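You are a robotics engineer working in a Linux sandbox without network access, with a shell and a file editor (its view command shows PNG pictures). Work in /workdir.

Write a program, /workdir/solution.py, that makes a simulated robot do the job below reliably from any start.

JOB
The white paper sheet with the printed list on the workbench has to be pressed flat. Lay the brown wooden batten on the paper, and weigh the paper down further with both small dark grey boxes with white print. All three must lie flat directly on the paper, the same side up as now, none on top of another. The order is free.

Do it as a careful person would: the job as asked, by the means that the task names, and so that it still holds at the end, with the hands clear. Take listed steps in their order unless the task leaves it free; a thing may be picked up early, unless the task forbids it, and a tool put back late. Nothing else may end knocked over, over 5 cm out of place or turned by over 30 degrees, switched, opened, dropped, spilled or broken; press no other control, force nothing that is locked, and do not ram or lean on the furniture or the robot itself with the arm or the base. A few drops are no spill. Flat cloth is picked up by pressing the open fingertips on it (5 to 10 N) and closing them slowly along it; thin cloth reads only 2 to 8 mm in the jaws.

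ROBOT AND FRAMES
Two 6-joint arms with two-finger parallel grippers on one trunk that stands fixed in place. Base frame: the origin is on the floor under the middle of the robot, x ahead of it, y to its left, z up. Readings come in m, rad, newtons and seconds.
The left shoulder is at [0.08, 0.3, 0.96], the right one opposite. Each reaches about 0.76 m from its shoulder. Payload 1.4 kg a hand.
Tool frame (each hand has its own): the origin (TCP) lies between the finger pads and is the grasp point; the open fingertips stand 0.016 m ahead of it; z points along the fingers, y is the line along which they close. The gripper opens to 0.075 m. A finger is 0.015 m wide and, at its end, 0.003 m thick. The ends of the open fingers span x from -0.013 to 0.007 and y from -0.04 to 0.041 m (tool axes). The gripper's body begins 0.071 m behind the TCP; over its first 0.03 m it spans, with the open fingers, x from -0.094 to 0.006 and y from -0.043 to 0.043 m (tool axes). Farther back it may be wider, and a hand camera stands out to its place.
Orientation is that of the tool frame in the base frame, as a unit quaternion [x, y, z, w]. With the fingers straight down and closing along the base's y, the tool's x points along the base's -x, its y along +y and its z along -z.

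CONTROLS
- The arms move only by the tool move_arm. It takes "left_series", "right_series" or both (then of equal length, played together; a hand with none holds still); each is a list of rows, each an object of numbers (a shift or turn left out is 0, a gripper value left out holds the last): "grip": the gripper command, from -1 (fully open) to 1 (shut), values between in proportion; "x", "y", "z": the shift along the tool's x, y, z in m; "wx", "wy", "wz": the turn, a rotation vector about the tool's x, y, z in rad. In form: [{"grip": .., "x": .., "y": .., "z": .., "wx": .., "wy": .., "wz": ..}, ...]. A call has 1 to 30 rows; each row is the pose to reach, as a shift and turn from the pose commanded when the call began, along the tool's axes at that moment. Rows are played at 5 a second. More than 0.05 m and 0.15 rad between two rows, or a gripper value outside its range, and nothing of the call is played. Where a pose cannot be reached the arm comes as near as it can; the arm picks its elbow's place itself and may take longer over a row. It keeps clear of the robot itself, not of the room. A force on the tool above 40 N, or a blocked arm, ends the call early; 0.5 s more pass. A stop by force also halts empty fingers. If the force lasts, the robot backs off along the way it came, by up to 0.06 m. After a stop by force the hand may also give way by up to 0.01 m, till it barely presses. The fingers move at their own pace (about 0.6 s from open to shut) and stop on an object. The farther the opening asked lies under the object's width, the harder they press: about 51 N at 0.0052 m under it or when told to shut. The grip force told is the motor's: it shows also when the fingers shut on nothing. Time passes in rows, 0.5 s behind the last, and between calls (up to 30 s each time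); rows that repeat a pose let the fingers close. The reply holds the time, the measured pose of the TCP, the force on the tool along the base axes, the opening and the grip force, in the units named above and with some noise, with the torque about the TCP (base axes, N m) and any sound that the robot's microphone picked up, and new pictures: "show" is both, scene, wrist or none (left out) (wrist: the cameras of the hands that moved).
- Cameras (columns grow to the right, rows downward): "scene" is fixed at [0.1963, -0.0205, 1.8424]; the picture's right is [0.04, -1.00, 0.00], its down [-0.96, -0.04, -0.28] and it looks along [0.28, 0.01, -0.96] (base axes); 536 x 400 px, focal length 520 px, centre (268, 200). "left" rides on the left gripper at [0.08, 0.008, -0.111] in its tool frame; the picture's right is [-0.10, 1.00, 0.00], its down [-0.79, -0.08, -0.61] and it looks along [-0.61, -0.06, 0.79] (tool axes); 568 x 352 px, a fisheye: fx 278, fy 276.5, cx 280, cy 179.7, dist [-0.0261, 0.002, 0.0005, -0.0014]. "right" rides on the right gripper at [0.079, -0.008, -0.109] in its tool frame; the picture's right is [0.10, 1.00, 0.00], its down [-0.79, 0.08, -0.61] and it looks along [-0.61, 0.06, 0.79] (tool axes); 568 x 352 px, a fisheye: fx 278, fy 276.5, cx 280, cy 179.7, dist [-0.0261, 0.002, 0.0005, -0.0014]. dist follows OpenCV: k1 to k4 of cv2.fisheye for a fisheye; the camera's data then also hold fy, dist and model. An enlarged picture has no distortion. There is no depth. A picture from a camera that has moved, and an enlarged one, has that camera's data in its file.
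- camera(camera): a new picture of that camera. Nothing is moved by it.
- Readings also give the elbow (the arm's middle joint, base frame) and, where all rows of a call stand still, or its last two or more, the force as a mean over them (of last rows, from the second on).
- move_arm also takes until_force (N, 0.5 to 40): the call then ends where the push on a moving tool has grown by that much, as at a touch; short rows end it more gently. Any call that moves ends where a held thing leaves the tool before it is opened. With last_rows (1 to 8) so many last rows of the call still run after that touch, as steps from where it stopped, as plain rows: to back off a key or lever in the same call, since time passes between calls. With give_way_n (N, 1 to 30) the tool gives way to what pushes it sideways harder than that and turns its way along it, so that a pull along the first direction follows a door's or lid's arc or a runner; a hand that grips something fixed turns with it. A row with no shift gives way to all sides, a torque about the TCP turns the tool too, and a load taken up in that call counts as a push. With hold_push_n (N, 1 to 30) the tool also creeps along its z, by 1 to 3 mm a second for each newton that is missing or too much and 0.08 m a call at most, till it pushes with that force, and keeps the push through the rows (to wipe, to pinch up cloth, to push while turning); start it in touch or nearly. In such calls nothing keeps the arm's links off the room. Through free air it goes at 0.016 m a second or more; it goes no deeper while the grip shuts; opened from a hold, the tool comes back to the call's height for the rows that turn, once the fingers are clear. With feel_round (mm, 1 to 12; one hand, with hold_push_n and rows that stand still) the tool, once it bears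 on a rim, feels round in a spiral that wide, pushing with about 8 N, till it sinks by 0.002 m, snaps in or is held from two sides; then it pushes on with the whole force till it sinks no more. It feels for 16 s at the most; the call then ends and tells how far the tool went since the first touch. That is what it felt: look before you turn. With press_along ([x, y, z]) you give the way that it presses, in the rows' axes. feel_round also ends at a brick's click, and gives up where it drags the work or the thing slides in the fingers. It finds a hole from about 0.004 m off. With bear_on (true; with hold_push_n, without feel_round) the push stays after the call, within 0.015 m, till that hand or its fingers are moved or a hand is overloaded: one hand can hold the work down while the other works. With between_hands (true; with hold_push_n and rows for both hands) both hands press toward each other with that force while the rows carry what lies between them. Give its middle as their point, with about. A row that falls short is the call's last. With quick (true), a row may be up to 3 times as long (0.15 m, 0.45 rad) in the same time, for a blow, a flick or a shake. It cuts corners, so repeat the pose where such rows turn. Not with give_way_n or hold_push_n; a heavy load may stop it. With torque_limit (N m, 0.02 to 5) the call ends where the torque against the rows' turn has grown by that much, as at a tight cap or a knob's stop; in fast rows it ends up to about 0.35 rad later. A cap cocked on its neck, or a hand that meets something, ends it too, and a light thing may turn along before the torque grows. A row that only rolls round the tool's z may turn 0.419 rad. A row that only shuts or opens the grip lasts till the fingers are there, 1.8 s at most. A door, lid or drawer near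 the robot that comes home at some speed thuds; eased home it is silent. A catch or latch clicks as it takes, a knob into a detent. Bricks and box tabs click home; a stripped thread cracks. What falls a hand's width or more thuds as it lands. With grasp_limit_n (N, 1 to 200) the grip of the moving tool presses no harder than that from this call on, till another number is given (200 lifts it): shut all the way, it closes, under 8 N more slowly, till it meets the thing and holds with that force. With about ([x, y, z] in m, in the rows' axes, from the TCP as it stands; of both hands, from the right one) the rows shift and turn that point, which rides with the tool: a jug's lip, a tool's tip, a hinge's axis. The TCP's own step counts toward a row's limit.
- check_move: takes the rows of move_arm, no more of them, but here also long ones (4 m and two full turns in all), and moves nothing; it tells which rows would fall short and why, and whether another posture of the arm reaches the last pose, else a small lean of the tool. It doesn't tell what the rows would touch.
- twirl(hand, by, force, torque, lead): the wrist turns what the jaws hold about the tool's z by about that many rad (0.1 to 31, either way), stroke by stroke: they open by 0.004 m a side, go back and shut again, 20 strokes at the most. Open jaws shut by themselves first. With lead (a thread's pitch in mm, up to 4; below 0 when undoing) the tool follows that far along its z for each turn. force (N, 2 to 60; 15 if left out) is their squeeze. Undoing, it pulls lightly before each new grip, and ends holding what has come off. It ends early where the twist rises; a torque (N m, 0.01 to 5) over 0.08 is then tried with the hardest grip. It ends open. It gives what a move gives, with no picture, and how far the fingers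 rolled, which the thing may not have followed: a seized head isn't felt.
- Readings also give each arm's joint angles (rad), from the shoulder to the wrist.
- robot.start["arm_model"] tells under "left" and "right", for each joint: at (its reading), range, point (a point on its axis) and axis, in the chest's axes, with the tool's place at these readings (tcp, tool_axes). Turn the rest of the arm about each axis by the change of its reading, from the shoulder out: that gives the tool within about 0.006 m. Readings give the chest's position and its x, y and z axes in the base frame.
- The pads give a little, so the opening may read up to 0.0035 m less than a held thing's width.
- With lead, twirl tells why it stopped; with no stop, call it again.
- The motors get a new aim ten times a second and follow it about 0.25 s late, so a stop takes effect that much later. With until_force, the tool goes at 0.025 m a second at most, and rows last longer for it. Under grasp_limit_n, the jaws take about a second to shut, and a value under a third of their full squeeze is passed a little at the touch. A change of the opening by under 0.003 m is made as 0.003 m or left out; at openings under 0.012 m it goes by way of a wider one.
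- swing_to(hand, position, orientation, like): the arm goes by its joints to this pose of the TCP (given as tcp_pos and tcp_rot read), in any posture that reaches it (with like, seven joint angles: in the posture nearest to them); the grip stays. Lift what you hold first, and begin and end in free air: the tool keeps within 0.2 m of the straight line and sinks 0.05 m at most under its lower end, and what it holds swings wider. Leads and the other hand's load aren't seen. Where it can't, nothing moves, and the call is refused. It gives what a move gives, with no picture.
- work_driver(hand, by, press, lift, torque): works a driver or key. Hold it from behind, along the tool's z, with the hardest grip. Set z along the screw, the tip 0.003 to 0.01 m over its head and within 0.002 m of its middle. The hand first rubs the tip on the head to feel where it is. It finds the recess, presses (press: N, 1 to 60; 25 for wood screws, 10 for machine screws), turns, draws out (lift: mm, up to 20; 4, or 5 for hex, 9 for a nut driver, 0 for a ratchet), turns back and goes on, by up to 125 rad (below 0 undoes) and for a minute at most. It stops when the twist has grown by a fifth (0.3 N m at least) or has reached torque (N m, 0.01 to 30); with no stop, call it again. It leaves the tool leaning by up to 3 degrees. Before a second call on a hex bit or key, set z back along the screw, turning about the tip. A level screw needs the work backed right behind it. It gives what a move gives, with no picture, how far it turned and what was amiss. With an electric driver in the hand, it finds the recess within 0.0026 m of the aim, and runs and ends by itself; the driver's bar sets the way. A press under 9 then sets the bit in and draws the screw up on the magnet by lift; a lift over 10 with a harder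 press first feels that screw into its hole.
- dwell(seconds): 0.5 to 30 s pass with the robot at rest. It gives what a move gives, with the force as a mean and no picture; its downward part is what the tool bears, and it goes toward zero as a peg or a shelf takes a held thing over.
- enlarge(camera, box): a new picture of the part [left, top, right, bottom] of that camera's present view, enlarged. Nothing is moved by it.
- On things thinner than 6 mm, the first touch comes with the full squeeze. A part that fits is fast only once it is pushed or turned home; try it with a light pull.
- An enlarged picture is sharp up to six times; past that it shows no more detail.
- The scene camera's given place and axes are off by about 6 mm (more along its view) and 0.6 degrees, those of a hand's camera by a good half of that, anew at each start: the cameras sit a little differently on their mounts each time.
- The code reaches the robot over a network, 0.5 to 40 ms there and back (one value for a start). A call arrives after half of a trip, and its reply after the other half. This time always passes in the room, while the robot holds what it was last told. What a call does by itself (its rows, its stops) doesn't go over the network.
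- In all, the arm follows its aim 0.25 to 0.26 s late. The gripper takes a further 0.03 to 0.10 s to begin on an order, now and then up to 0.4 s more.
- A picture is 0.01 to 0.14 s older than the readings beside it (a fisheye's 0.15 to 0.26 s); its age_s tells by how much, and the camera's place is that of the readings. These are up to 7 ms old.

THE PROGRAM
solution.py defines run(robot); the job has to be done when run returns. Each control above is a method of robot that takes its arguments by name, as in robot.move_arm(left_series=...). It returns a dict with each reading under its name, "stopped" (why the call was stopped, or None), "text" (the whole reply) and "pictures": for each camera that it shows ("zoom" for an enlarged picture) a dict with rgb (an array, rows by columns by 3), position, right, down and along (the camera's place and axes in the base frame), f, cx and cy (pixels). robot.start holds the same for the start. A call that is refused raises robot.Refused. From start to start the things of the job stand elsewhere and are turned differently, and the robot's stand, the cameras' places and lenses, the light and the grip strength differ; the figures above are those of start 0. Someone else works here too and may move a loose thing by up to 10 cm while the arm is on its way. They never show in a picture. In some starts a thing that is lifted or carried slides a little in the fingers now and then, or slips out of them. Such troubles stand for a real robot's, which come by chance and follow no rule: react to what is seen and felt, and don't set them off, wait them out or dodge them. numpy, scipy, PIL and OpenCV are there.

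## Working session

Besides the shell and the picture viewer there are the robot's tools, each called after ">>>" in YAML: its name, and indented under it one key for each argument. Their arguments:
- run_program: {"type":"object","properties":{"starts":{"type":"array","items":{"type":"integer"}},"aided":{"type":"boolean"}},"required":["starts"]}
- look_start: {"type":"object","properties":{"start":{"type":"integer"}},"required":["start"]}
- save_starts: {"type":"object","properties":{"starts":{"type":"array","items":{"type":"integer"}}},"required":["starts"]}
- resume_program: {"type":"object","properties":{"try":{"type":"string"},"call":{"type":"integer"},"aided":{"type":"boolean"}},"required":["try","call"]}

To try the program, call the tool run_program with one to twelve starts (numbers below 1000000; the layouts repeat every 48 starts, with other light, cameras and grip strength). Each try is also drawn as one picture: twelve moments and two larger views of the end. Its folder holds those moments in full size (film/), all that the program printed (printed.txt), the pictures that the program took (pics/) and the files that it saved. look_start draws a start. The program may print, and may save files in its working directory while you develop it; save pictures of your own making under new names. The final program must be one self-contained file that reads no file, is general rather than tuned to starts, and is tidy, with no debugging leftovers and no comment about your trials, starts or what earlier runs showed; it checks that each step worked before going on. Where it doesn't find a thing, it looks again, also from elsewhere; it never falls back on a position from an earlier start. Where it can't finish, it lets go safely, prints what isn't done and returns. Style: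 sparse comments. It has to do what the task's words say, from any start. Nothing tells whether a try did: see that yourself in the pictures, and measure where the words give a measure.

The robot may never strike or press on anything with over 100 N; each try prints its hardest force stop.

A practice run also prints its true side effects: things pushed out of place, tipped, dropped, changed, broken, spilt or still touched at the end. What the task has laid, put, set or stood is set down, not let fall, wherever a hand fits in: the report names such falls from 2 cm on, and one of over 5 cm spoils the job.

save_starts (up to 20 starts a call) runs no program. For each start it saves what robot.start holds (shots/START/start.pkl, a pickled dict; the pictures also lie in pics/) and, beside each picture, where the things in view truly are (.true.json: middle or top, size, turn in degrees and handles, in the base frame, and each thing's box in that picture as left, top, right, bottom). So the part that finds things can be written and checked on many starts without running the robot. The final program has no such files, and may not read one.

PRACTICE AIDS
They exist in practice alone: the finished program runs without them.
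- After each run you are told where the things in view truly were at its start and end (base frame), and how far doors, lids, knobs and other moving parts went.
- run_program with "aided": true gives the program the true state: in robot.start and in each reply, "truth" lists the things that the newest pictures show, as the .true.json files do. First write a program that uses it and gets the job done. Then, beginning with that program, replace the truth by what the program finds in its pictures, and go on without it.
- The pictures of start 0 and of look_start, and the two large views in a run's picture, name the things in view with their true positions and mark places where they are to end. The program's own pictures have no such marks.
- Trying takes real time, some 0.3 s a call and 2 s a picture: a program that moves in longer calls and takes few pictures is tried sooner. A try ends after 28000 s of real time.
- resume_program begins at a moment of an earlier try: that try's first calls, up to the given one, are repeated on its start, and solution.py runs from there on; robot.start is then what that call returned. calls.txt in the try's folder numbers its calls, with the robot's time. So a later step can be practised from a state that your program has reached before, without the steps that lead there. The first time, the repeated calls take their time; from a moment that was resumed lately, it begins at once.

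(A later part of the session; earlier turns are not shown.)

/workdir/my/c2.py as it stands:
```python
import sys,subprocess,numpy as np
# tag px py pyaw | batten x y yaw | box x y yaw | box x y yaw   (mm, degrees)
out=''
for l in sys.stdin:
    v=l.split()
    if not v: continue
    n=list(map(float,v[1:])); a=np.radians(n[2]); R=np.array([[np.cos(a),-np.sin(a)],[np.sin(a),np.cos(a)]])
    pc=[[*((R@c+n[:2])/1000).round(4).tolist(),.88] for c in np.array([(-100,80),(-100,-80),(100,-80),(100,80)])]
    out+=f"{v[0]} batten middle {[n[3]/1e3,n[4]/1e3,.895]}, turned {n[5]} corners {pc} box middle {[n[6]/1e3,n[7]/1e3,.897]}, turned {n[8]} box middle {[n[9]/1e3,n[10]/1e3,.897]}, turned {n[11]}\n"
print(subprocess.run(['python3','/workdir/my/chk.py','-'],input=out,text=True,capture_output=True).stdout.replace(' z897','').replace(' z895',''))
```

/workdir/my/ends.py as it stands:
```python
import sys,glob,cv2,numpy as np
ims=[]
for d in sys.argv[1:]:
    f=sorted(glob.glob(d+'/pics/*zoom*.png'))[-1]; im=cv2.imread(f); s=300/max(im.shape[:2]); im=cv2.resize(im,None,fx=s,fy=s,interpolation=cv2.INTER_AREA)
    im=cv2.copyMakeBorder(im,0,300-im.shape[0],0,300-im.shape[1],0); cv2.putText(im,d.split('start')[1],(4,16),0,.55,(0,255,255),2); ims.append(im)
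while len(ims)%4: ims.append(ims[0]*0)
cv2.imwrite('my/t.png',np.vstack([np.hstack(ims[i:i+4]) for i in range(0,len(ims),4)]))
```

View /workdir/my/t.png

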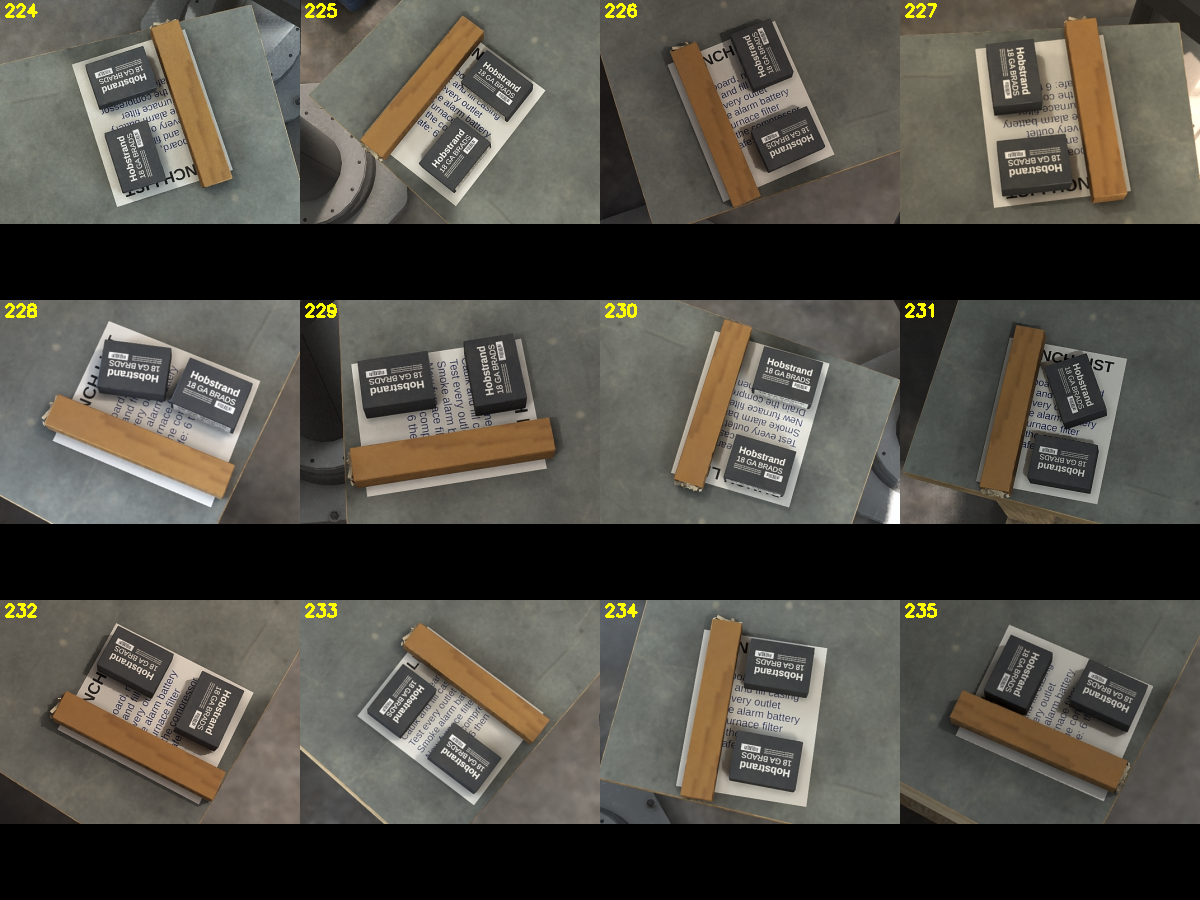

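>>> run_program:
  starts: [236,237,238,239,240,241,242,243,244,245,246,247]
  aided: false

```text
start 236: the program ran to its end; ended at 264 s after 93 calls; force stops 0; side effects: none; picture: runs/029_start236/film.png
truly, at the start (base frame, m): rough batten middle [0.633, -0.101, 0.895], turned 76.0 degrees; punch list middle [0.402, -0.051, 0.881], its own corners [[0.276, -0.074, 0.88], [0.396, -0.179, 0.88], [0.528, -0.028, 0.88], [0.407, 0.077, 0.88]], 100% lying open; one-inch brad box middle [0.716, -0.209, 0.897], turned 13.0 degrees; one-inch brad box middle [0.59, 0.127, 0.897], turned -72.0 degrees; battery charger middle [0.7, 0.191, 0.904], turned -45.0 degrees; battery charger cord middle [0.803, 0.217, 1.001]
truly, at the end (base frame, m): rough batten middle [0.36, -0.021, 0.895], turned 49.0 degrees; punch list middle [0.402, -0.051, 0.88], its own corners [[0.276, -0.074, 0.88], [0.396, -0.179, 0.88], [0.528, -0.028, 0.88], [0.407, 0.077, 0.88]], 100% lying open; one-inch brad box middle [0.382, -0.111, 0.897], turned -41.0 degrees; one-inch brad box middle [0.462, -0.023, 0.897], turned -42.0 degrees; battery charger middle [0.7, 0.191, 0.904], turned -45.0 degrees
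truly, parts that move: radio volume knob turns from 0 (shut) to 240 (open) degrees: 0 at the start, 0 to 0 on the way, 0 at the end; radio tuning knob turns from 0 (shut) to 240 (open) degrees: 60 at the start, 60 to 60 on the way, 60 at the end; moisture meter button slides from 0 (shut) to 3 (open) mm: -0 at the start, -0 to -0 on the way, -0 at the end; radio aerial turns from 0 (shut) to 90 (open) degrees: -0 at the start, -0 to -0 on the way, -0 at the end; laser measure button slides from 0 (shut) to 3 (open) mm: -0 at the start, -0 to -0 on the way, -0 at the end; outlet reset button slides from 0 (shut) to 3 (open) mm: -0 at the start, -0 to -0 on the way, -0 at the end; outlet test button slides from 0 (shut) to 3 (open) mm: -0 at the start, -0 to -0 on the way, -0 at the end
The batten and both boxes lie on the paper.

start 237: the program ran to its end; ended at 500 s after 191 calls; force stops 0; side effects: none; picture: runs/029_start237/film.png
truly, at the start (base frame, m): rough batten middle [0.719, 0.045, 0.895], turned -179.0 degrees; punch list middle [0.598, 0.23, 0.881], its own corners [[0.493, 0.303, 0.88], [0.504, 0.143, 0.88], [0.703, 0.157, 0.88], [0.692, 0.317, 0.88]], 100% lying open; one-inch brad box middle [0.613, -0.129, 0.897], turned 133.0 degrees; one-inch brad box middle [0.774, 0.247, 0.897], turned -83.0 degrees; screwdriver middle [0.56, -0.68, 0.892], turned -90.0 degrees; laser measure button middle [0.706, -0.52, 0.911], slid to -0.0 (shut 0.0, open 0.003); moisture meter button middle [0.767, -0.39, 0.909], slid to -0.0 (shut 0.0, open 0.003); laser measure middle [0.72, -0.52, 0.894], turned -90.0 degrees; moisture meter middle [0.787, -0.39, 0.893], turned -90.0 degrees
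truly, at the end (base frame, m): rough batten middle [0.6, 0.279, 0.895], turned -176.0 degrees; punch list middle [0.598, 0.23, 0.88], its own corners [[0.493, 0.304, 0.88], [0.503, 0.144, 0.88], [0.703, 0.157, 0.88], [0.693, 0.316, 0.88]], 100% lying open; one-inch brad box middle [0.549, 0.189, 0.897], turned -177.0 degrees; one-inch brad box middle [0.651, 0.194, 0.897], turned 3.0 degrees; screwdriver middle [0.56, -0.68, 0.892], turned -90.0 degrees
truly, parts that move: laser measure button slides from 0 (shut) to 3 (open) mm: -0 at the start, -0 to -0 on the way, -0 at the end; moisture meter button slides from 0 (shut) to 3 (open) mm: -0 at the start, -0 to -0 on the way, -0 at the end; radio volume knob turns from 0 (shut) to 240 (open) degrees: 0 at the start, 0 to 0 on the way, 0 at the end; radio tuning knob turns from 0 (shut) to 240 (open) degrees: 60 at the start, 60 to 60 on the way, 60 at the end; radio aerial turns from 0 (shut) to 90 (open) degrees: -0 at the start, -0 to -0 on the way, -0 at the end
Trying anew: stopped in row 6 (left hand): the held thing left the tool; the commanded pose is now the measured one
Trying anew: stopped in row 7 (left hand): the held thing left the tool; the commanded pose is now the measured one
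The batten and both boxes lie on the paper.

start 238: the program ran to its end; ended at 240 s after 98 calls; force stops 0; side effects: none; picture: runs/029_start238/film.png
truly, at the start (base frame, m): rough batten middle [0.564, -0.061, 0.895], turned -101.0 degrees; punch list middle [0.472, 0.091, 0.881], its own corners [[0.346, 0.067, 0.88], [0.467, -0.037, 0.88], [0.598, 0.114, 0.88], [0.478, 0.218, 0.88]], 100% lying open; one-inch brad box middle [0.706, -0.129, 0.897], turned 38.0 degrees; one-inch brad box middle [0.636, 0.214, 0.897], turned 48.0 degrees
truly, at the end (base frame, m): rough batten middle [0.436, 0.128, 0.895], turned -130.0 degrees; punch list middle [0.473, 0.09, 0.88], its own corners [[0.347, 0.066, 0.88], [0.469, -0.038, 0.88], [0.599, 0.114, 0.88], [0.477, 0.218, 0.88]], 100% lying open; one-inch brad box middle [0.541, 0.104, 0.897], turned 51.0 degrees; one-inch brad box middle [0.453, 0.029, 0.897], turned -41.0 degrees
truly, parts that move: radio volume knob turns from 0 (shut) to 240 (open) degrees: 0 at the start, 0 to 0 on the way, 0 at the end; radio tuning knob turns from 0 (shut) to 240 (open) degrees: 60 at the start, 60 to 60 on the way, 60 at the end; outlet reset button slides from 0 (shut) to 3 (open) mm: -0 at the start, -0 to -0 on the way, -0 at the end; outlet test button slides from 0 (shut) to 3 (open) mm: -0 at the start, -0 to -0 on the way, -0 at the end; moisture meter button slides from 0 (shut) to 3 (open) mm: -0 at the start, -0 to -0 on the way, -0 at the end; laser measure button slides from 0 (shut) to 3 (open) mm: -0 at the start, -0 to -0 on the way, -0 at the end
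Trying anew: stopped in row 10 (right hand): the held thing left the tool; the commanded pose is now the measured one
The batten and both boxes lie on the paper.

start 239: the program ran to its end; ended at 258 s after 103 calls; force stops 0; side effects: none; picture: runs/029_start239/film.png
truly, at the start (base frame, m): rough batten middle [0.661, -0.117, 0.895], turned 23.0 degrees; punch list middle [0.402, -0.051, 0.881], its own corners [[0.276, -0.074, 0.88], [0.396, -0.179, 0.88], [0.528, -0.028, 0.88], [0.407, 0.077, 0.88]], 100% lying open; one-inch brad box middle [0.538, -0.292, 0.897], turned 146.0 degrees; one-inch brad box middle [0.542, 0.084, 0.897], turned 31.0 degrees; battery charger middle [0.7, 0.191, 0.904], turned -45.0 degrees; battery charger cord middle [0.803, 0.217, 1.001]
truly, at the end (base frame, m): rough batten middle [0.439, -0.086, 0.895], turned 49.0 degrees; punch list middle [0.401, -0.052, 0.88], its own corners [[0.275, -0.074, 0.88], [0.395, -0.179, 0.88], [0.527, -0.029, 0.88], [0.407, 0.076, 0.88]], 100% lying open; one-inch brad box middle [0.34, -0.063, 0.897], turned -132.0 degrees; one-inch brad box middle [0.418, 0.013, 0.897], turned -42.0 degrees; battery charger middle [0.7, 0.191, 0.904], turned -45.0 degrees
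truly, parts that move: radio volume knob turns from 0 (shut) to 240 (open) degrees: 0 at the start, 0 to 0 on the way, 0 at the end; radio tuning knob turns from 0 (shut) to 240 (open) degrees: 60 at the start, 60 to 60 on the way, 60 at the end; outlet reset button slides from 0 (shut) to 3 (open) mm: -0 at the start, -0 to -0 on the way, -0 at the end; outlet test button slides from 0 (shut) to 3 (open) mm: -0 at the start, -0 to -0 on the way, -0 at the end; radio aerial turns from 0 (shut) to 90 (open) degrees: -0 at the start, -0 to -0 on the way, -0 at the end; moisture meter button slides from 0 (shut) to 3 (open) mm: -0 at the start, -0 to -0 on the way, -0 at the end
Trying anew: stopped in row 8 (right hand): the held thing left the tool; the commanded pose is now the measured one
Trying anew: the batten is not where it was
The batten and both boxes lie on the paper.

start 240: the program ran to its end; ended at 302 s after 112 calls; force stops 0; side effects: none; picture: runs/029_start240/film.png
truly, at the start (base frame, m): rough batten middle [0.559, -0.149, 0.895], turned -141.0 degrees; punch list middle [0.437, -0.086, 0.881], its own corners [[0.311, -0.109, 0.88], [0.432, -0.214, 0.88], [0.563, -0.063, 0.88], [0.442, 0.042, 0.88]], 100% lying open; one-inch brad box middle [0.626, -0.228, 0.897], turned 98.0 degrees; one-inch brad box middle [0.569, 0.043, 0.897], turned 76.0 degrees; battery charger middle [0.735, 0.156, 0.904], turned -45.0 degrees
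truly, at the end (base frame, m): rough batten middle [0.397, -0.055, 0.895], turned -131.0 degrees; punch list middle [0.437, -0.086, 0.88], its own corners [[0.311, -0.109, 0.88], [0.432, -0.214, 0.88], [0.563, -0.063, 0.88], [0.442, 0.042, 0.88]], 100% lying open; one-inch brad box middle [0.435, -0.151, 0.897], turned 49.0 degrees; one-inch brad box middle [0.497, -0.075, 0.897], turned 49.0 degrees
truly, parts that move: radio volume knob turns from 0 (shut) to 240 (open) degrees: 0 at the start, 0 to 0 on the way, 0 at the end; radio tuning knob turns from 0 (shut) to 240 (open) degrees: 60 at the start, 60 to 60 on the way, 60 at the end; radio aerial turns from 0 (shut) to 90 (open) degrees: -0 at the start, -0 to -0 on the way, -0 at the end; moisture meter button slides from 0 (shut) to 3 (open) mm: -0 at the start, -0 to -0 on the way, -0 at the end; outlet reset button slides from 0 (shut) to 3 (open) mm: -0 at the start, -0 to -0 on the way, -0 at the end; outlet test button slides from 0 (shut) to 3 (open) mm: -0 at the start, -0 to -0 on the way, -0 at the end
Trying anew: the box is not where it was
The batten and both boxes lie on the paper.

start 241: the program ran to its end; ended at 257 s after 105 calls; force stops 0; side effects: none; picture: runs/029_start241/film.png
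truly, at the start (base frame, m): rough batten middle [0.56, -0.151, 0.895], turned 46.0 degrees; punch list middle [0.437, -0.086, 0.881], its own corners [[0.311, -0.109, 0.88], [0.432, -0.214, 0.88], [0.563, -0.063, 0.88], [0.442, 0.042, 0.88]], 100% lying open; one-inch brad box middle [0.675, -0.166, 0.897], turned -6.0 degrees; one-inch brad box middle [0.543, 0.161, 0.897], turned 150.0 degrees; battery charger middle [0.735, 0.156, 0.904], turned -45.0 degrees
truly, at the end (base frame, m): rough batten middle [0.401, -0.053, 0.895], turned 48.0 degrees; punch list middle [0.438, -0.088, 0.88], its own corners [[0.312, -0.108, 0.88], [0.43, -0.216, 0.88], [0.564, -0.068, 0.88], [0.446, 0.04, 0.88]], 100% lying open; one-inch brad box middle [0.418, -0.148, 0.897], turned -41.0 degrees; one-inch brad box middle [0.502, -0.059, 0.897], turned 139.0 degrees
truly, parts that move: radio volume knob turns from 0 (shut) to 240 (open) degrees: 0 at the start, 0 to 0 on the way, 0 at the end; radio tuning knob turns from 0 (shut) to 240 (open) degrees: 60 at the start, 60 to 60 on the way, 60 at the end; outlet reset button slides from 0 (shut) to 3 (open) mm: -0 at the start, -0 to -0 on the way, -0 at the end; outlet test button slides from 0 (shut) to 3 (open) mm: -0 at the start, -0 to -0 on the way, -0 at the end; radio aerial turns from 0 (shut) to 90 (open) degrees: -0 at the start, -0 to -0 on the way, -0 at the end
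Trying anew: stopped in row 10 (right hand): the held thing left the tool; the commanded pose is now the measured one
Trying anew: stopped in row 6 (left hand): the held thing left the tool; the commanded pose is now the measured one
The batten and both boxes lie on the paper.

start 242: the program ran to its end; ended at 190 s after 78 calls; force stops 0; side effects: none; picture: runs/029_start242/film.png
truly, at the start (base frame, m): rough batten middle [0.626, -0.013, 0.895], turned -143.0 degrees; punch list middle [0.402, 0.02, 0.881], its own corners [[0.276, -0.003, 0.88], [0.396, -0.108, 0.88], [0.528, 0.043, 0.88], [0.407, 0.148, 0.88]], 100% lying open; one-inch brad box middle [0.665, -0.204, 0.897], turned -127.0 degrees; one-inch brad box middle [0.526, 0.25, 0.897], turned -177.0 degrees; battery charger middle [0.7, 0.262, 0.904], turned -45.0 degrees
truly, at the end (base frame, m): rough batten middle [0.363, 0.053, 0.895], turned -131.0 degrees; punch list middle [0.402, 0.02, 0.88], its own corners [[0.276, -0.003, 0.88], [0.396, -0.108, 0.88], [0.528, 0.043, 0.88], [0.407, 0.148, 0.88]], 100% lying open; one-inch brad box middle [0.396, -0.043, 0.897], turned -131.0 degrees; one-inch brad box middle [0.463, 0.048, 0.897], turned 139.0 degrees; battery charger middle [0.7, 0.262, 0.904], turned -45.0 degrees
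truly, parts that move: radio volume knob turns from 0 (shut) to 240 (open) degrees: 0 at the start, 0 to 0 on the way, 0 at the end; radio tuning knob turns from 0 (shut) to 240 (open) degrees: 60 at the start, 60 to 60 on the way, 60 at the end; radio aerial turns from 0 (shut) to 90 (open) degrees: -0 at the start, -0 to -0 on the way, -0 at the end; outlet reset button slides from 0 (shut) to 3 (open) mm: -0 at the start, -0 to -0 on the way, -0 at the end; outlet test button slides from 0 (shut) to 3 (open) mm: -0 at the start, -0 to -0 on the way, -0 at the end; moisture meter button slides from 0 (shut) to 3 (open) mm: -0 at the start, -0 to -0 on the way, -0 at the end; laser measure button slides from 0 (shut) to 3 (open) mm: -0 at the start, -0 to -0 on the way, -0 at the end
The batten and both boxes lie on the paper.

start 243: the program ran to its end; ended at 239 s after 91 calls; force stops 0; side effects: none; picture: runs/029_start243/film.png
truly, at the start (base frame, m): rough batten middle [0.628, -0.076, 0.895], turned -141.0 degrees; punch list middle [0.437, -0.086, 0.881], its own corners [[0.311, -0.109, 0.88], [0.432, -0.214, 0.88], [0.563, -0.063, 0.88], [0.442, 0.042, 0.88]], 100% lying open; one-inch brad box middle [0.707, -0.137, 0.897], turned -43.0 degrees; one-inch brad box middle [0.571, 0.052, 0.897], turned 47.0 degrees; battery charger middle [0.735, 0.156, 0.904], turned -45.0 degrees
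truly, at the end (base frame, m): rough batten middle [0.398, -0.051, 0.895], turned -131.0 degrees; punch list middle [0.437, -0.086, 0.88], its own corners [[0.311, -0.109, 0.88], [0.432, -0.214, 0.88], [0.563, -0.063, 0.88], [0.442, 0.042, 0.88]], 100% lying open; one-inch brad box middle [0.497, -0.077, 0.897], turned 49.0 degrees; one-inch brad box middle [0.432, -0.151, 0.897], turned 48.0 degrees
truly, parts that move: radio volume knob turns from 0 (shut) to 240 (open) degrees: 0 at the start, 0 to 0 on the way, 0 at the end; radio tuning knob turns from 0 (shut) to 240 (open) degrees: 60 at the start, 60 to 60 on the way, 60 at the end; radio aerial turns from 0 (shut) to 90 (open) degrees: -0 at the start, -0 to -0 on the way, -0 at the end; outlet reset button slides from 0 (shut) to 3 (open) mm: -0 at the start, -0 to -0 on the way, -0 at the end; outlet test button slides from 0 (shut) to 3 (open) mm: -0 at the start, -0 to -0 on the way, -0 at the end
The batten and both boxes lie on the paper.

start 244: the program ran to its end; ended at 224 s after 87 calls; force stops 0; side effects: none; picture: runs/029_start244/film.png
truly, at the start (base frame, m): rough batten middle [0.549, -0.161, 0.895], turned 30.0 degrees; punch list middle [0.402, -0.051, 0.881], its own corners [[0.276, -0.074, 0.88], [0.396, -0.179, 0.88], [0.528, -0.028, 0.88], [0.407, 0.077, 0.88]], 100% lying open; one-inch brad box middle [0.668, -0.305, 0.897], turned 126.0 degrees; one-inch brad box middle [0.58, 0.042, 0.897], turned 8.0 degrees; battery charger middle [0.7, 0.191, 0.904], turned -45.0 degrees; battery charger cord middle [0.803, 0.217, 1.001]
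truly, at the end (base frame, m): rough batten middle [0.363, -0.017, 0.895], turned 49.0 degrees; punch list middle [0.402, -0.051, 0.88], its own corners [[0.276, -0.074, 0.88], [0.396, -0.179, 0.88], [0.528, -0.028, 0.88], [0.407, 0.077, 0.88]], 100% lying open; one-inch brad box middle [0.465, -0.04, 0.897], turned -131.0 degrees; one-inch brad box middle [0.383, -0.11, 0.897], turned -41.0 degrees; battery charger middle [0.7, 0.191, 0.904], turned -45.0 degrees
truly, parts that move: radio volume knob turns from 0 (shut) to 240 (open) degrees: 0 at the start, 0 to 0 on the way, 0 at the end; radio tuning knob turns from 0 (shut) to 240 (open) degrees: 60 at the start, 60 to 60 on the way, 60 at the end; radio aerial turns from 0 (shut) to 90 (open) degrees: -0 at the start, -0 to -0 on the way, -0 at the end; moisture meter button slides from 0 (shut) to 3 (open) mm: -0 at the start, -0 to -0 on the way, -0 at the end; outlet reset button slides from 0 (shut) to 3 (open) mm: -0 at the start, -0 to -0 on the way, -0 at the end; outlet test button slides from 0 (shut) to 3 (open) mm: -0 at the start, -0 to -0 on the way, -0 at the end
Trying anew: the box is not where it was
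The batten and both boxes lie on the paper.

start 245: the program ran to its end; ended at 310 s after 120 calls; force stops 0; side effects: none; picture: runs/029_start245/film.png
truly, at the start (base frame, m): rough batten middle [0.639, -0.06, 0.895], turned -65.0 degrees; punch list middle [0.402, 0.02, 0.881], its own corners [[0.276, -0.003, 0.88], [0.396, -0.108, 0.88], [0.528, 0.043, 0.88], [0.407, 0.148, 0.88]], 100% lying open; one-inch brad box middle [0.63, -0.23, 0.897], turned -20.0 degrees; one-inch brad box middle [0.541, 0.207, 0.897], turned 92.0 degrees; battery charger middle [0.7, 0.262, 0.904], turned -45.0 degrees
truly, at the end (base frame, m): rough batten middle [0.438, -0.02, 0.895], turned 50.0 degrees; punch list middle [0.403, 0.022, 0.88], its own corners [[0.277, -0.002, 0.88], [0.398, -0.106, 0.88], [0.529, 0.046, 0.88], [0.407, 0.15, 0.88]], 100% lying open; one-inch brad box middle [0.341, 0.009, 0.897], turned 49.0 degrees; one-inch brad box middle [0.406, 0.085, 0.897], turned -131.0 degrees; battery charger middle [0.7, 0.262, 0.904], turned -45.0 degrees
truly, parts that move: radio volume knob turns from 0 (shut) to 240 (open) degrees: 0 at the start, 0 to 0 on the way, 0 at the end; radio tuning knob turns from 0 (shut) to 240 (open) degrees: 60 at the start, 60 to 60 on the way, 60 at the end; moisture meter button slides from 0 (shut) to 3 (open) mm: -0 at the start, -0 to -0 on the way, -0 at the end; radio aerial turns from 0 (shut) to 90 (open) degrees: -0 at the start, -0 to -0 on the way, -0 at the end; outlet reset button slides from 0 (shut) to 3 (open) mm: -0 at the start, -0 to -0 on the way, -0 at the end
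Trying anew: stopped in row 9 (right hand): the held thing left the tool; the commanded pose is now the measured one
The batten and both boxes lie on the paper.

start 246: the program ran to its end; ended at 200 s after 80 calls; force stops 0; side effects: none; picture: runs/029_start246/film.png
truly, at the start (base frame, m): rough batten middle [0.676, -0.096, 0.895], turned -126.0 degrees; punch list middle [0.402, 0.02, 0.881], its own corners [[0.276, -0.003, 0.88], [0.396, -0.108, 0.88], [0.528, 0.043, 0.88], [0.407, 0.148, 0.88]], 100% lying open; one-inch brad box middle [0.554, -0.231, 0.897], turned 54.0 degrees; one-inch brad box middle [0.499, 0.179, 0.897], turned -100.0 degrees; battery charger middle [0.7, 0.262, 0.904], turned -45.0 degrees
truly, at the end (base frame, m): rough batten middle [0.44, -0.014, 0.895], turned -131.0 degrees; punch list middle [0.402, 0.02, 0.88], its own corners [[0.276, -0.003, 0.88], [0.396, -0.108, 0.88], [0.528, 0.043, 0.88], [0.407, 0.148, 0.88]], 100% lying open; one-inch brad box middle [0.338, 0.007, 0.897], turned 49.0 degrees; one-inch brad box middle [0.403, 0.083, 0.897], turned 49.0 degrees; battery charger middle [0.7, 0.262, 0.904], turned -45.0 degrees
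truly, parts that move: radio volume knob turns from 0 (shut) to 240 (open) degrees: 0 at the start, 0 to 0 on the way, 0 at the end; radio tuning knob turns from 0 (shut) to 240 (open) degrees: 60 at the start, 60 to 60 on the way, 60 at the end; moisture meter button slides from 0 (shut) to 3 (open) mm: -0 at the start, -0 to -0 on the way, -0 at the end; outlet reset button slides from 0 (shut) to 3 (open) mm: -0 at the start, -0 to -0 on the way, -0 at the end; outlet test button slides from 0 (shut) to 3 (open) mm: -0 at the start, -0 to -0 on the way, -0 at the end; radio aerial turns from 0 (shut) to 90 (open) degrees: -0 at the start, -0 to -0 on the way, -0 at the end
The batten and both boxes lie on the paper.

start 247: the program ran to its end; ended at 314 s after 118 calls; force stops 0; side effects: none; picture: runs/029_start247/film.png
truly, at the start (base frame, m): rough batten middle [0.542, 0.023, 0.895], turned -133.0 degrees; punch list middle [0.402, 0.091, 0.881], its own corners [[0.276, 0.067, 0.88], [0.396, -0.037, 0.88], [0.528, 0.114, 0.88], [0.407, 0.218, 0.88]], 100% lying open; one-inch brad box middle [0.679, -0.17, 0.897], turned 104.0 degrees; one-inch brad box middle [0.626, 0.211, 0.897], turned -91.0 degrees; battery charger middle [0.7, 0.332, 0.904], turned -45.0 degrees
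truly, at the end (base frame, m): rough batten middle [0.367, 0.129, 0.895], turned -131.0 degrees; punch list middle [0.402, 0.091, 0.88], its own corners [[0.276, 0.068, 0.88], [0.397, -0.037, 0.88], [0.528, 0.113, 0.88], [0.407, 0.218, 0.88]], 100% lying open; one-inch brad box middle [0.458, 0.124, 0.897], turned 139.0 degrees; one-inch brad box middle [0.382, 0.027, 0.897], turned 139.0 degrees; battery charger middle [0.7, 0.332, 0.904], turned -45.0 degrees
truly, parts that move: radio volume knob turns from 0 (shut) to 240 (open) degrees: 0 at the start, 0 to 0 on the way, 0 at the end; radio tuning knob turns from 0 (shut) to 240 (open) degrees: 60 at the start, 60 to 60 on the way, 60 at the end; outlet reset button slides from 0 (shut) to 3 (open) mm: -0 at the start, -0 to -0 on the way, -0 at the end; outlet test button slides from 0 (shut) to 3 (open) mm: -0 at the start, -0 to -0 on the way, -0 at the end; radio aerial turns from 0 (shut) to 90 (open) degrees: -0 at the start, -0 to -0 on the way, -0 at the end; moisture meter button slides from 0 (shut) to 3 (open) mm: -0 at the start, -0 to -0 on the way, -0 at the end
Trying anew: the batten is not where it was
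The batten and both boxes lie on the paper.
```

```bash
cd /workdir && python3 my/c2.py <<'EOF'
236 402 -51 49 360 -21 49 382 -111 -41 462 -23 -42
237 598 230 3.6 600 279 -176 549 189 -177 651 194 3
238 473 90 49.5 436 128 -130 541 104 51 453 29 -41
239 401 -52 48.7 439 -86 49 340 -63 -132 418 13 -42
240 437 -86 49 397 -55 -131 435 -151 49 497 -75 49
241 438 -88 47.8 401 -53 48 418 -148 -41 502 -59 139
242 402 20 49 363 53 -131 396 -43 -131 463 48 139
243 437 -86 49 398 -51 -131 497 -77 49 432 -151 48
244 402 -51 49 363 -17 49 465 -40 -131 383 -110 -41
245 403 22 49.3 438 -20 50 341 9 49 406 85 -131
246 402 20 49 440 -14 -131 338 7 49 403 83 49
247 402 91 49 367 129 -131 458 124 139 382 27 139
EOF
python3 my/ends.py runs/029_*; md5sum solution.py runs/029_start247/solution.py
echo slips: $(cat runs/02[6-9]_*/printed.txt | grep -c "left the tool") in $(grep -l "left the tool" runs/02[6-9]_*/printed.txt | wc -l) tries
echo moved: $(cat runs/02[6-9]_*/printed.txt | grep -c "not where") in $(grep -l "not where" runs/02[6-9]_*/printed.txt | wc -l) tries
cat runs/02[6-9]_*/printed.txt | sed 's/row [0-9]* ([a-z]* hand)//' | sort | uniq -c; grep -n "#" solution.py; head -8 solution.py; tail -8 solution.py
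```

```text
236 OK  ten in by -15,10; box in by 13,16; box in by 10,13 gaps [17, 19, 60]
237 OK  ten in by -15,11; box in by 8,13; box in by 9,11 gaps [38, 40, 22]
238 OK  ten in by -15,7; box in by 4,7; box in by 11,15 gaps [47, 17, 44]
239 OK  ten in by -11,9; box in by 11,12; box in by 10,10 gaps [41, 21, 40]
240 OK  ten in by -13,10; box in by 10,10; box in by 12,13 gaps [44, 41, 18]
241 OK  ten in by -11,10; box in by 12,14; box in by 6,11 gaps [17, 20, 64]
242 OK  ten in by -11,10; box in by 9,14; box in by 10,12 gaps [40, 20, 44]
243 OK  ten in by -11,9; box in by 14,12; box in by 7,11 gaps [44, 43, 18]
244 OK  ten in by -10,9; box in by 10,11; box in by 14,16 gaps [44, 17, 38]
245 OK  ten in by -19,6; box in by 10,12; box in by 10,12 gaps [44, 43, 20]
246 OK  ten in by -11,10; box in by 8,11; box in by 12,10 gaps [43, 44, 20]
247 OK  ten in by -16,10; box in by 9,19; box in by 10,13 gaps [13, 19, 65]

afb86ef82a1c9a209f73cbc6ce17f158  solution.py
afb86ef82a1c9a209f73cbc6ce17f158  runs/029_start247/solution.py
slips: 17 in 12 tries
moved: 15 in 15 tries
     48 The batten and both boxes lie on the paper.
     17 Trying anew: stopped in : the held thing left the tool; the commanded pose is now the measured one
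      5 Trying anew: the batten is not where it was
     10 Trying anew: the box is not where it was
24:# ---------------------------------------------------------------- poses
91:# ---------------------------------------------------------------- pictures
93:# Colour mixes that are higher on a thing than around it.
96:# The open finger's outline as the hand camera sees it: along the inner edge to the tip, then back outside.
406:# ---------------------------------------------------------------- arms
416:# How far the true hand may be from the read one: joint zeros, the arm's base, and a rest that changes with posture.
644:# ---------------------------------------------------------------- planning
655:# Hold and tools are tool poses in the thing's frame.
659:# In the tool frame: four edges from tips to roots, points that must not touch, and points best kept over the bench.
660:# Leans are the ways to hold it: tilt and roll (degrees), and height over the bench.
1081:# ---------------------------------------------------------------- the job
"""Weigh the paper down with the batten and both boxes.

The scene camera finds the things, the hand cameras correct the arms' readings,
and a small planner picks arm, grasp and place, one move at a time. What no level
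grasp reaches is first pushed nearer with the shut fingers, raked in with the
batten, or handed on by way of the bench. The bench is surveyed after every move.
"""
import itertools
            self.setbacks = 0 if self.attempt(self.advance) else self.setbacks + 1


def run(robot):
    job = Job(robot)
    job.work()
    undone = job.undone()
    print(f"Not done: {'; '.join(undone)}." if undone else "The batten and both boxes lie on the paper.")
```

View /workdir/my/t.png

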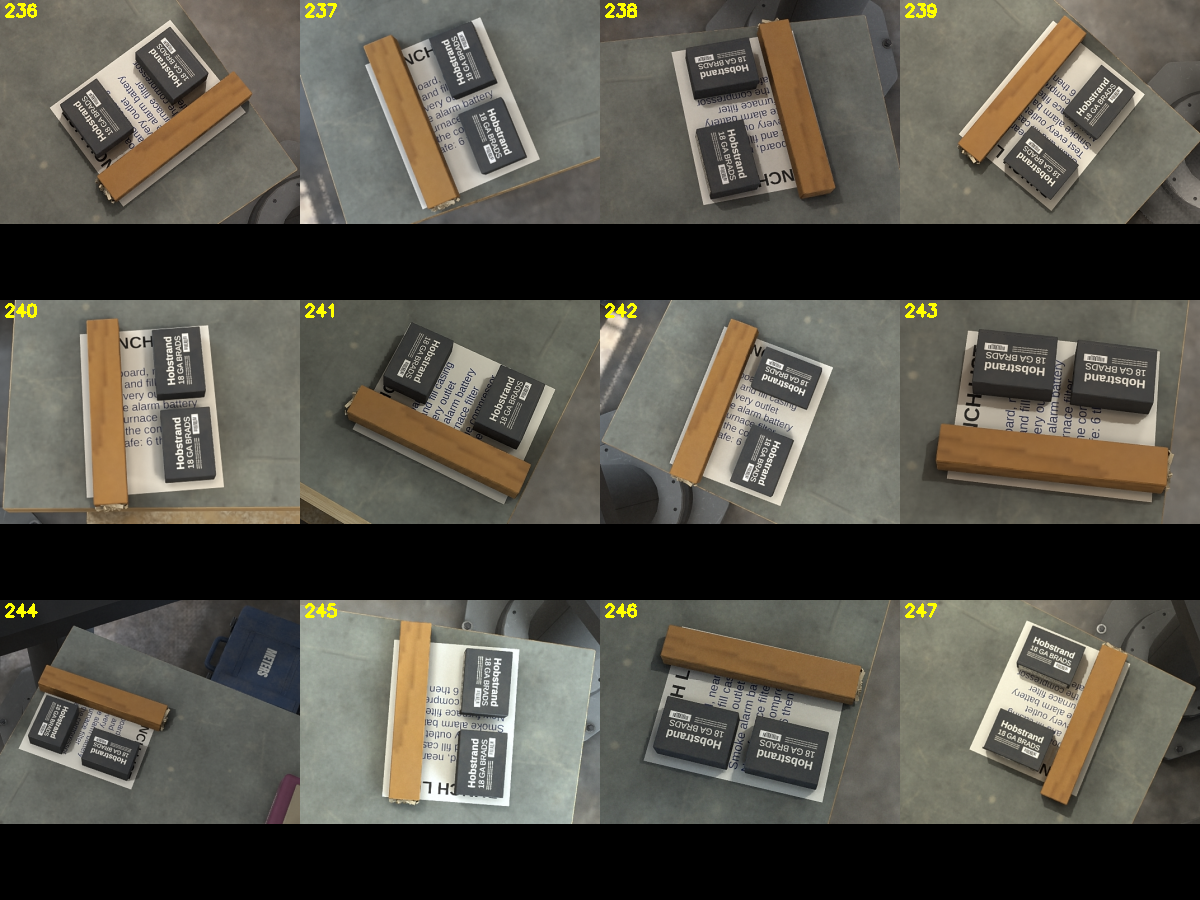

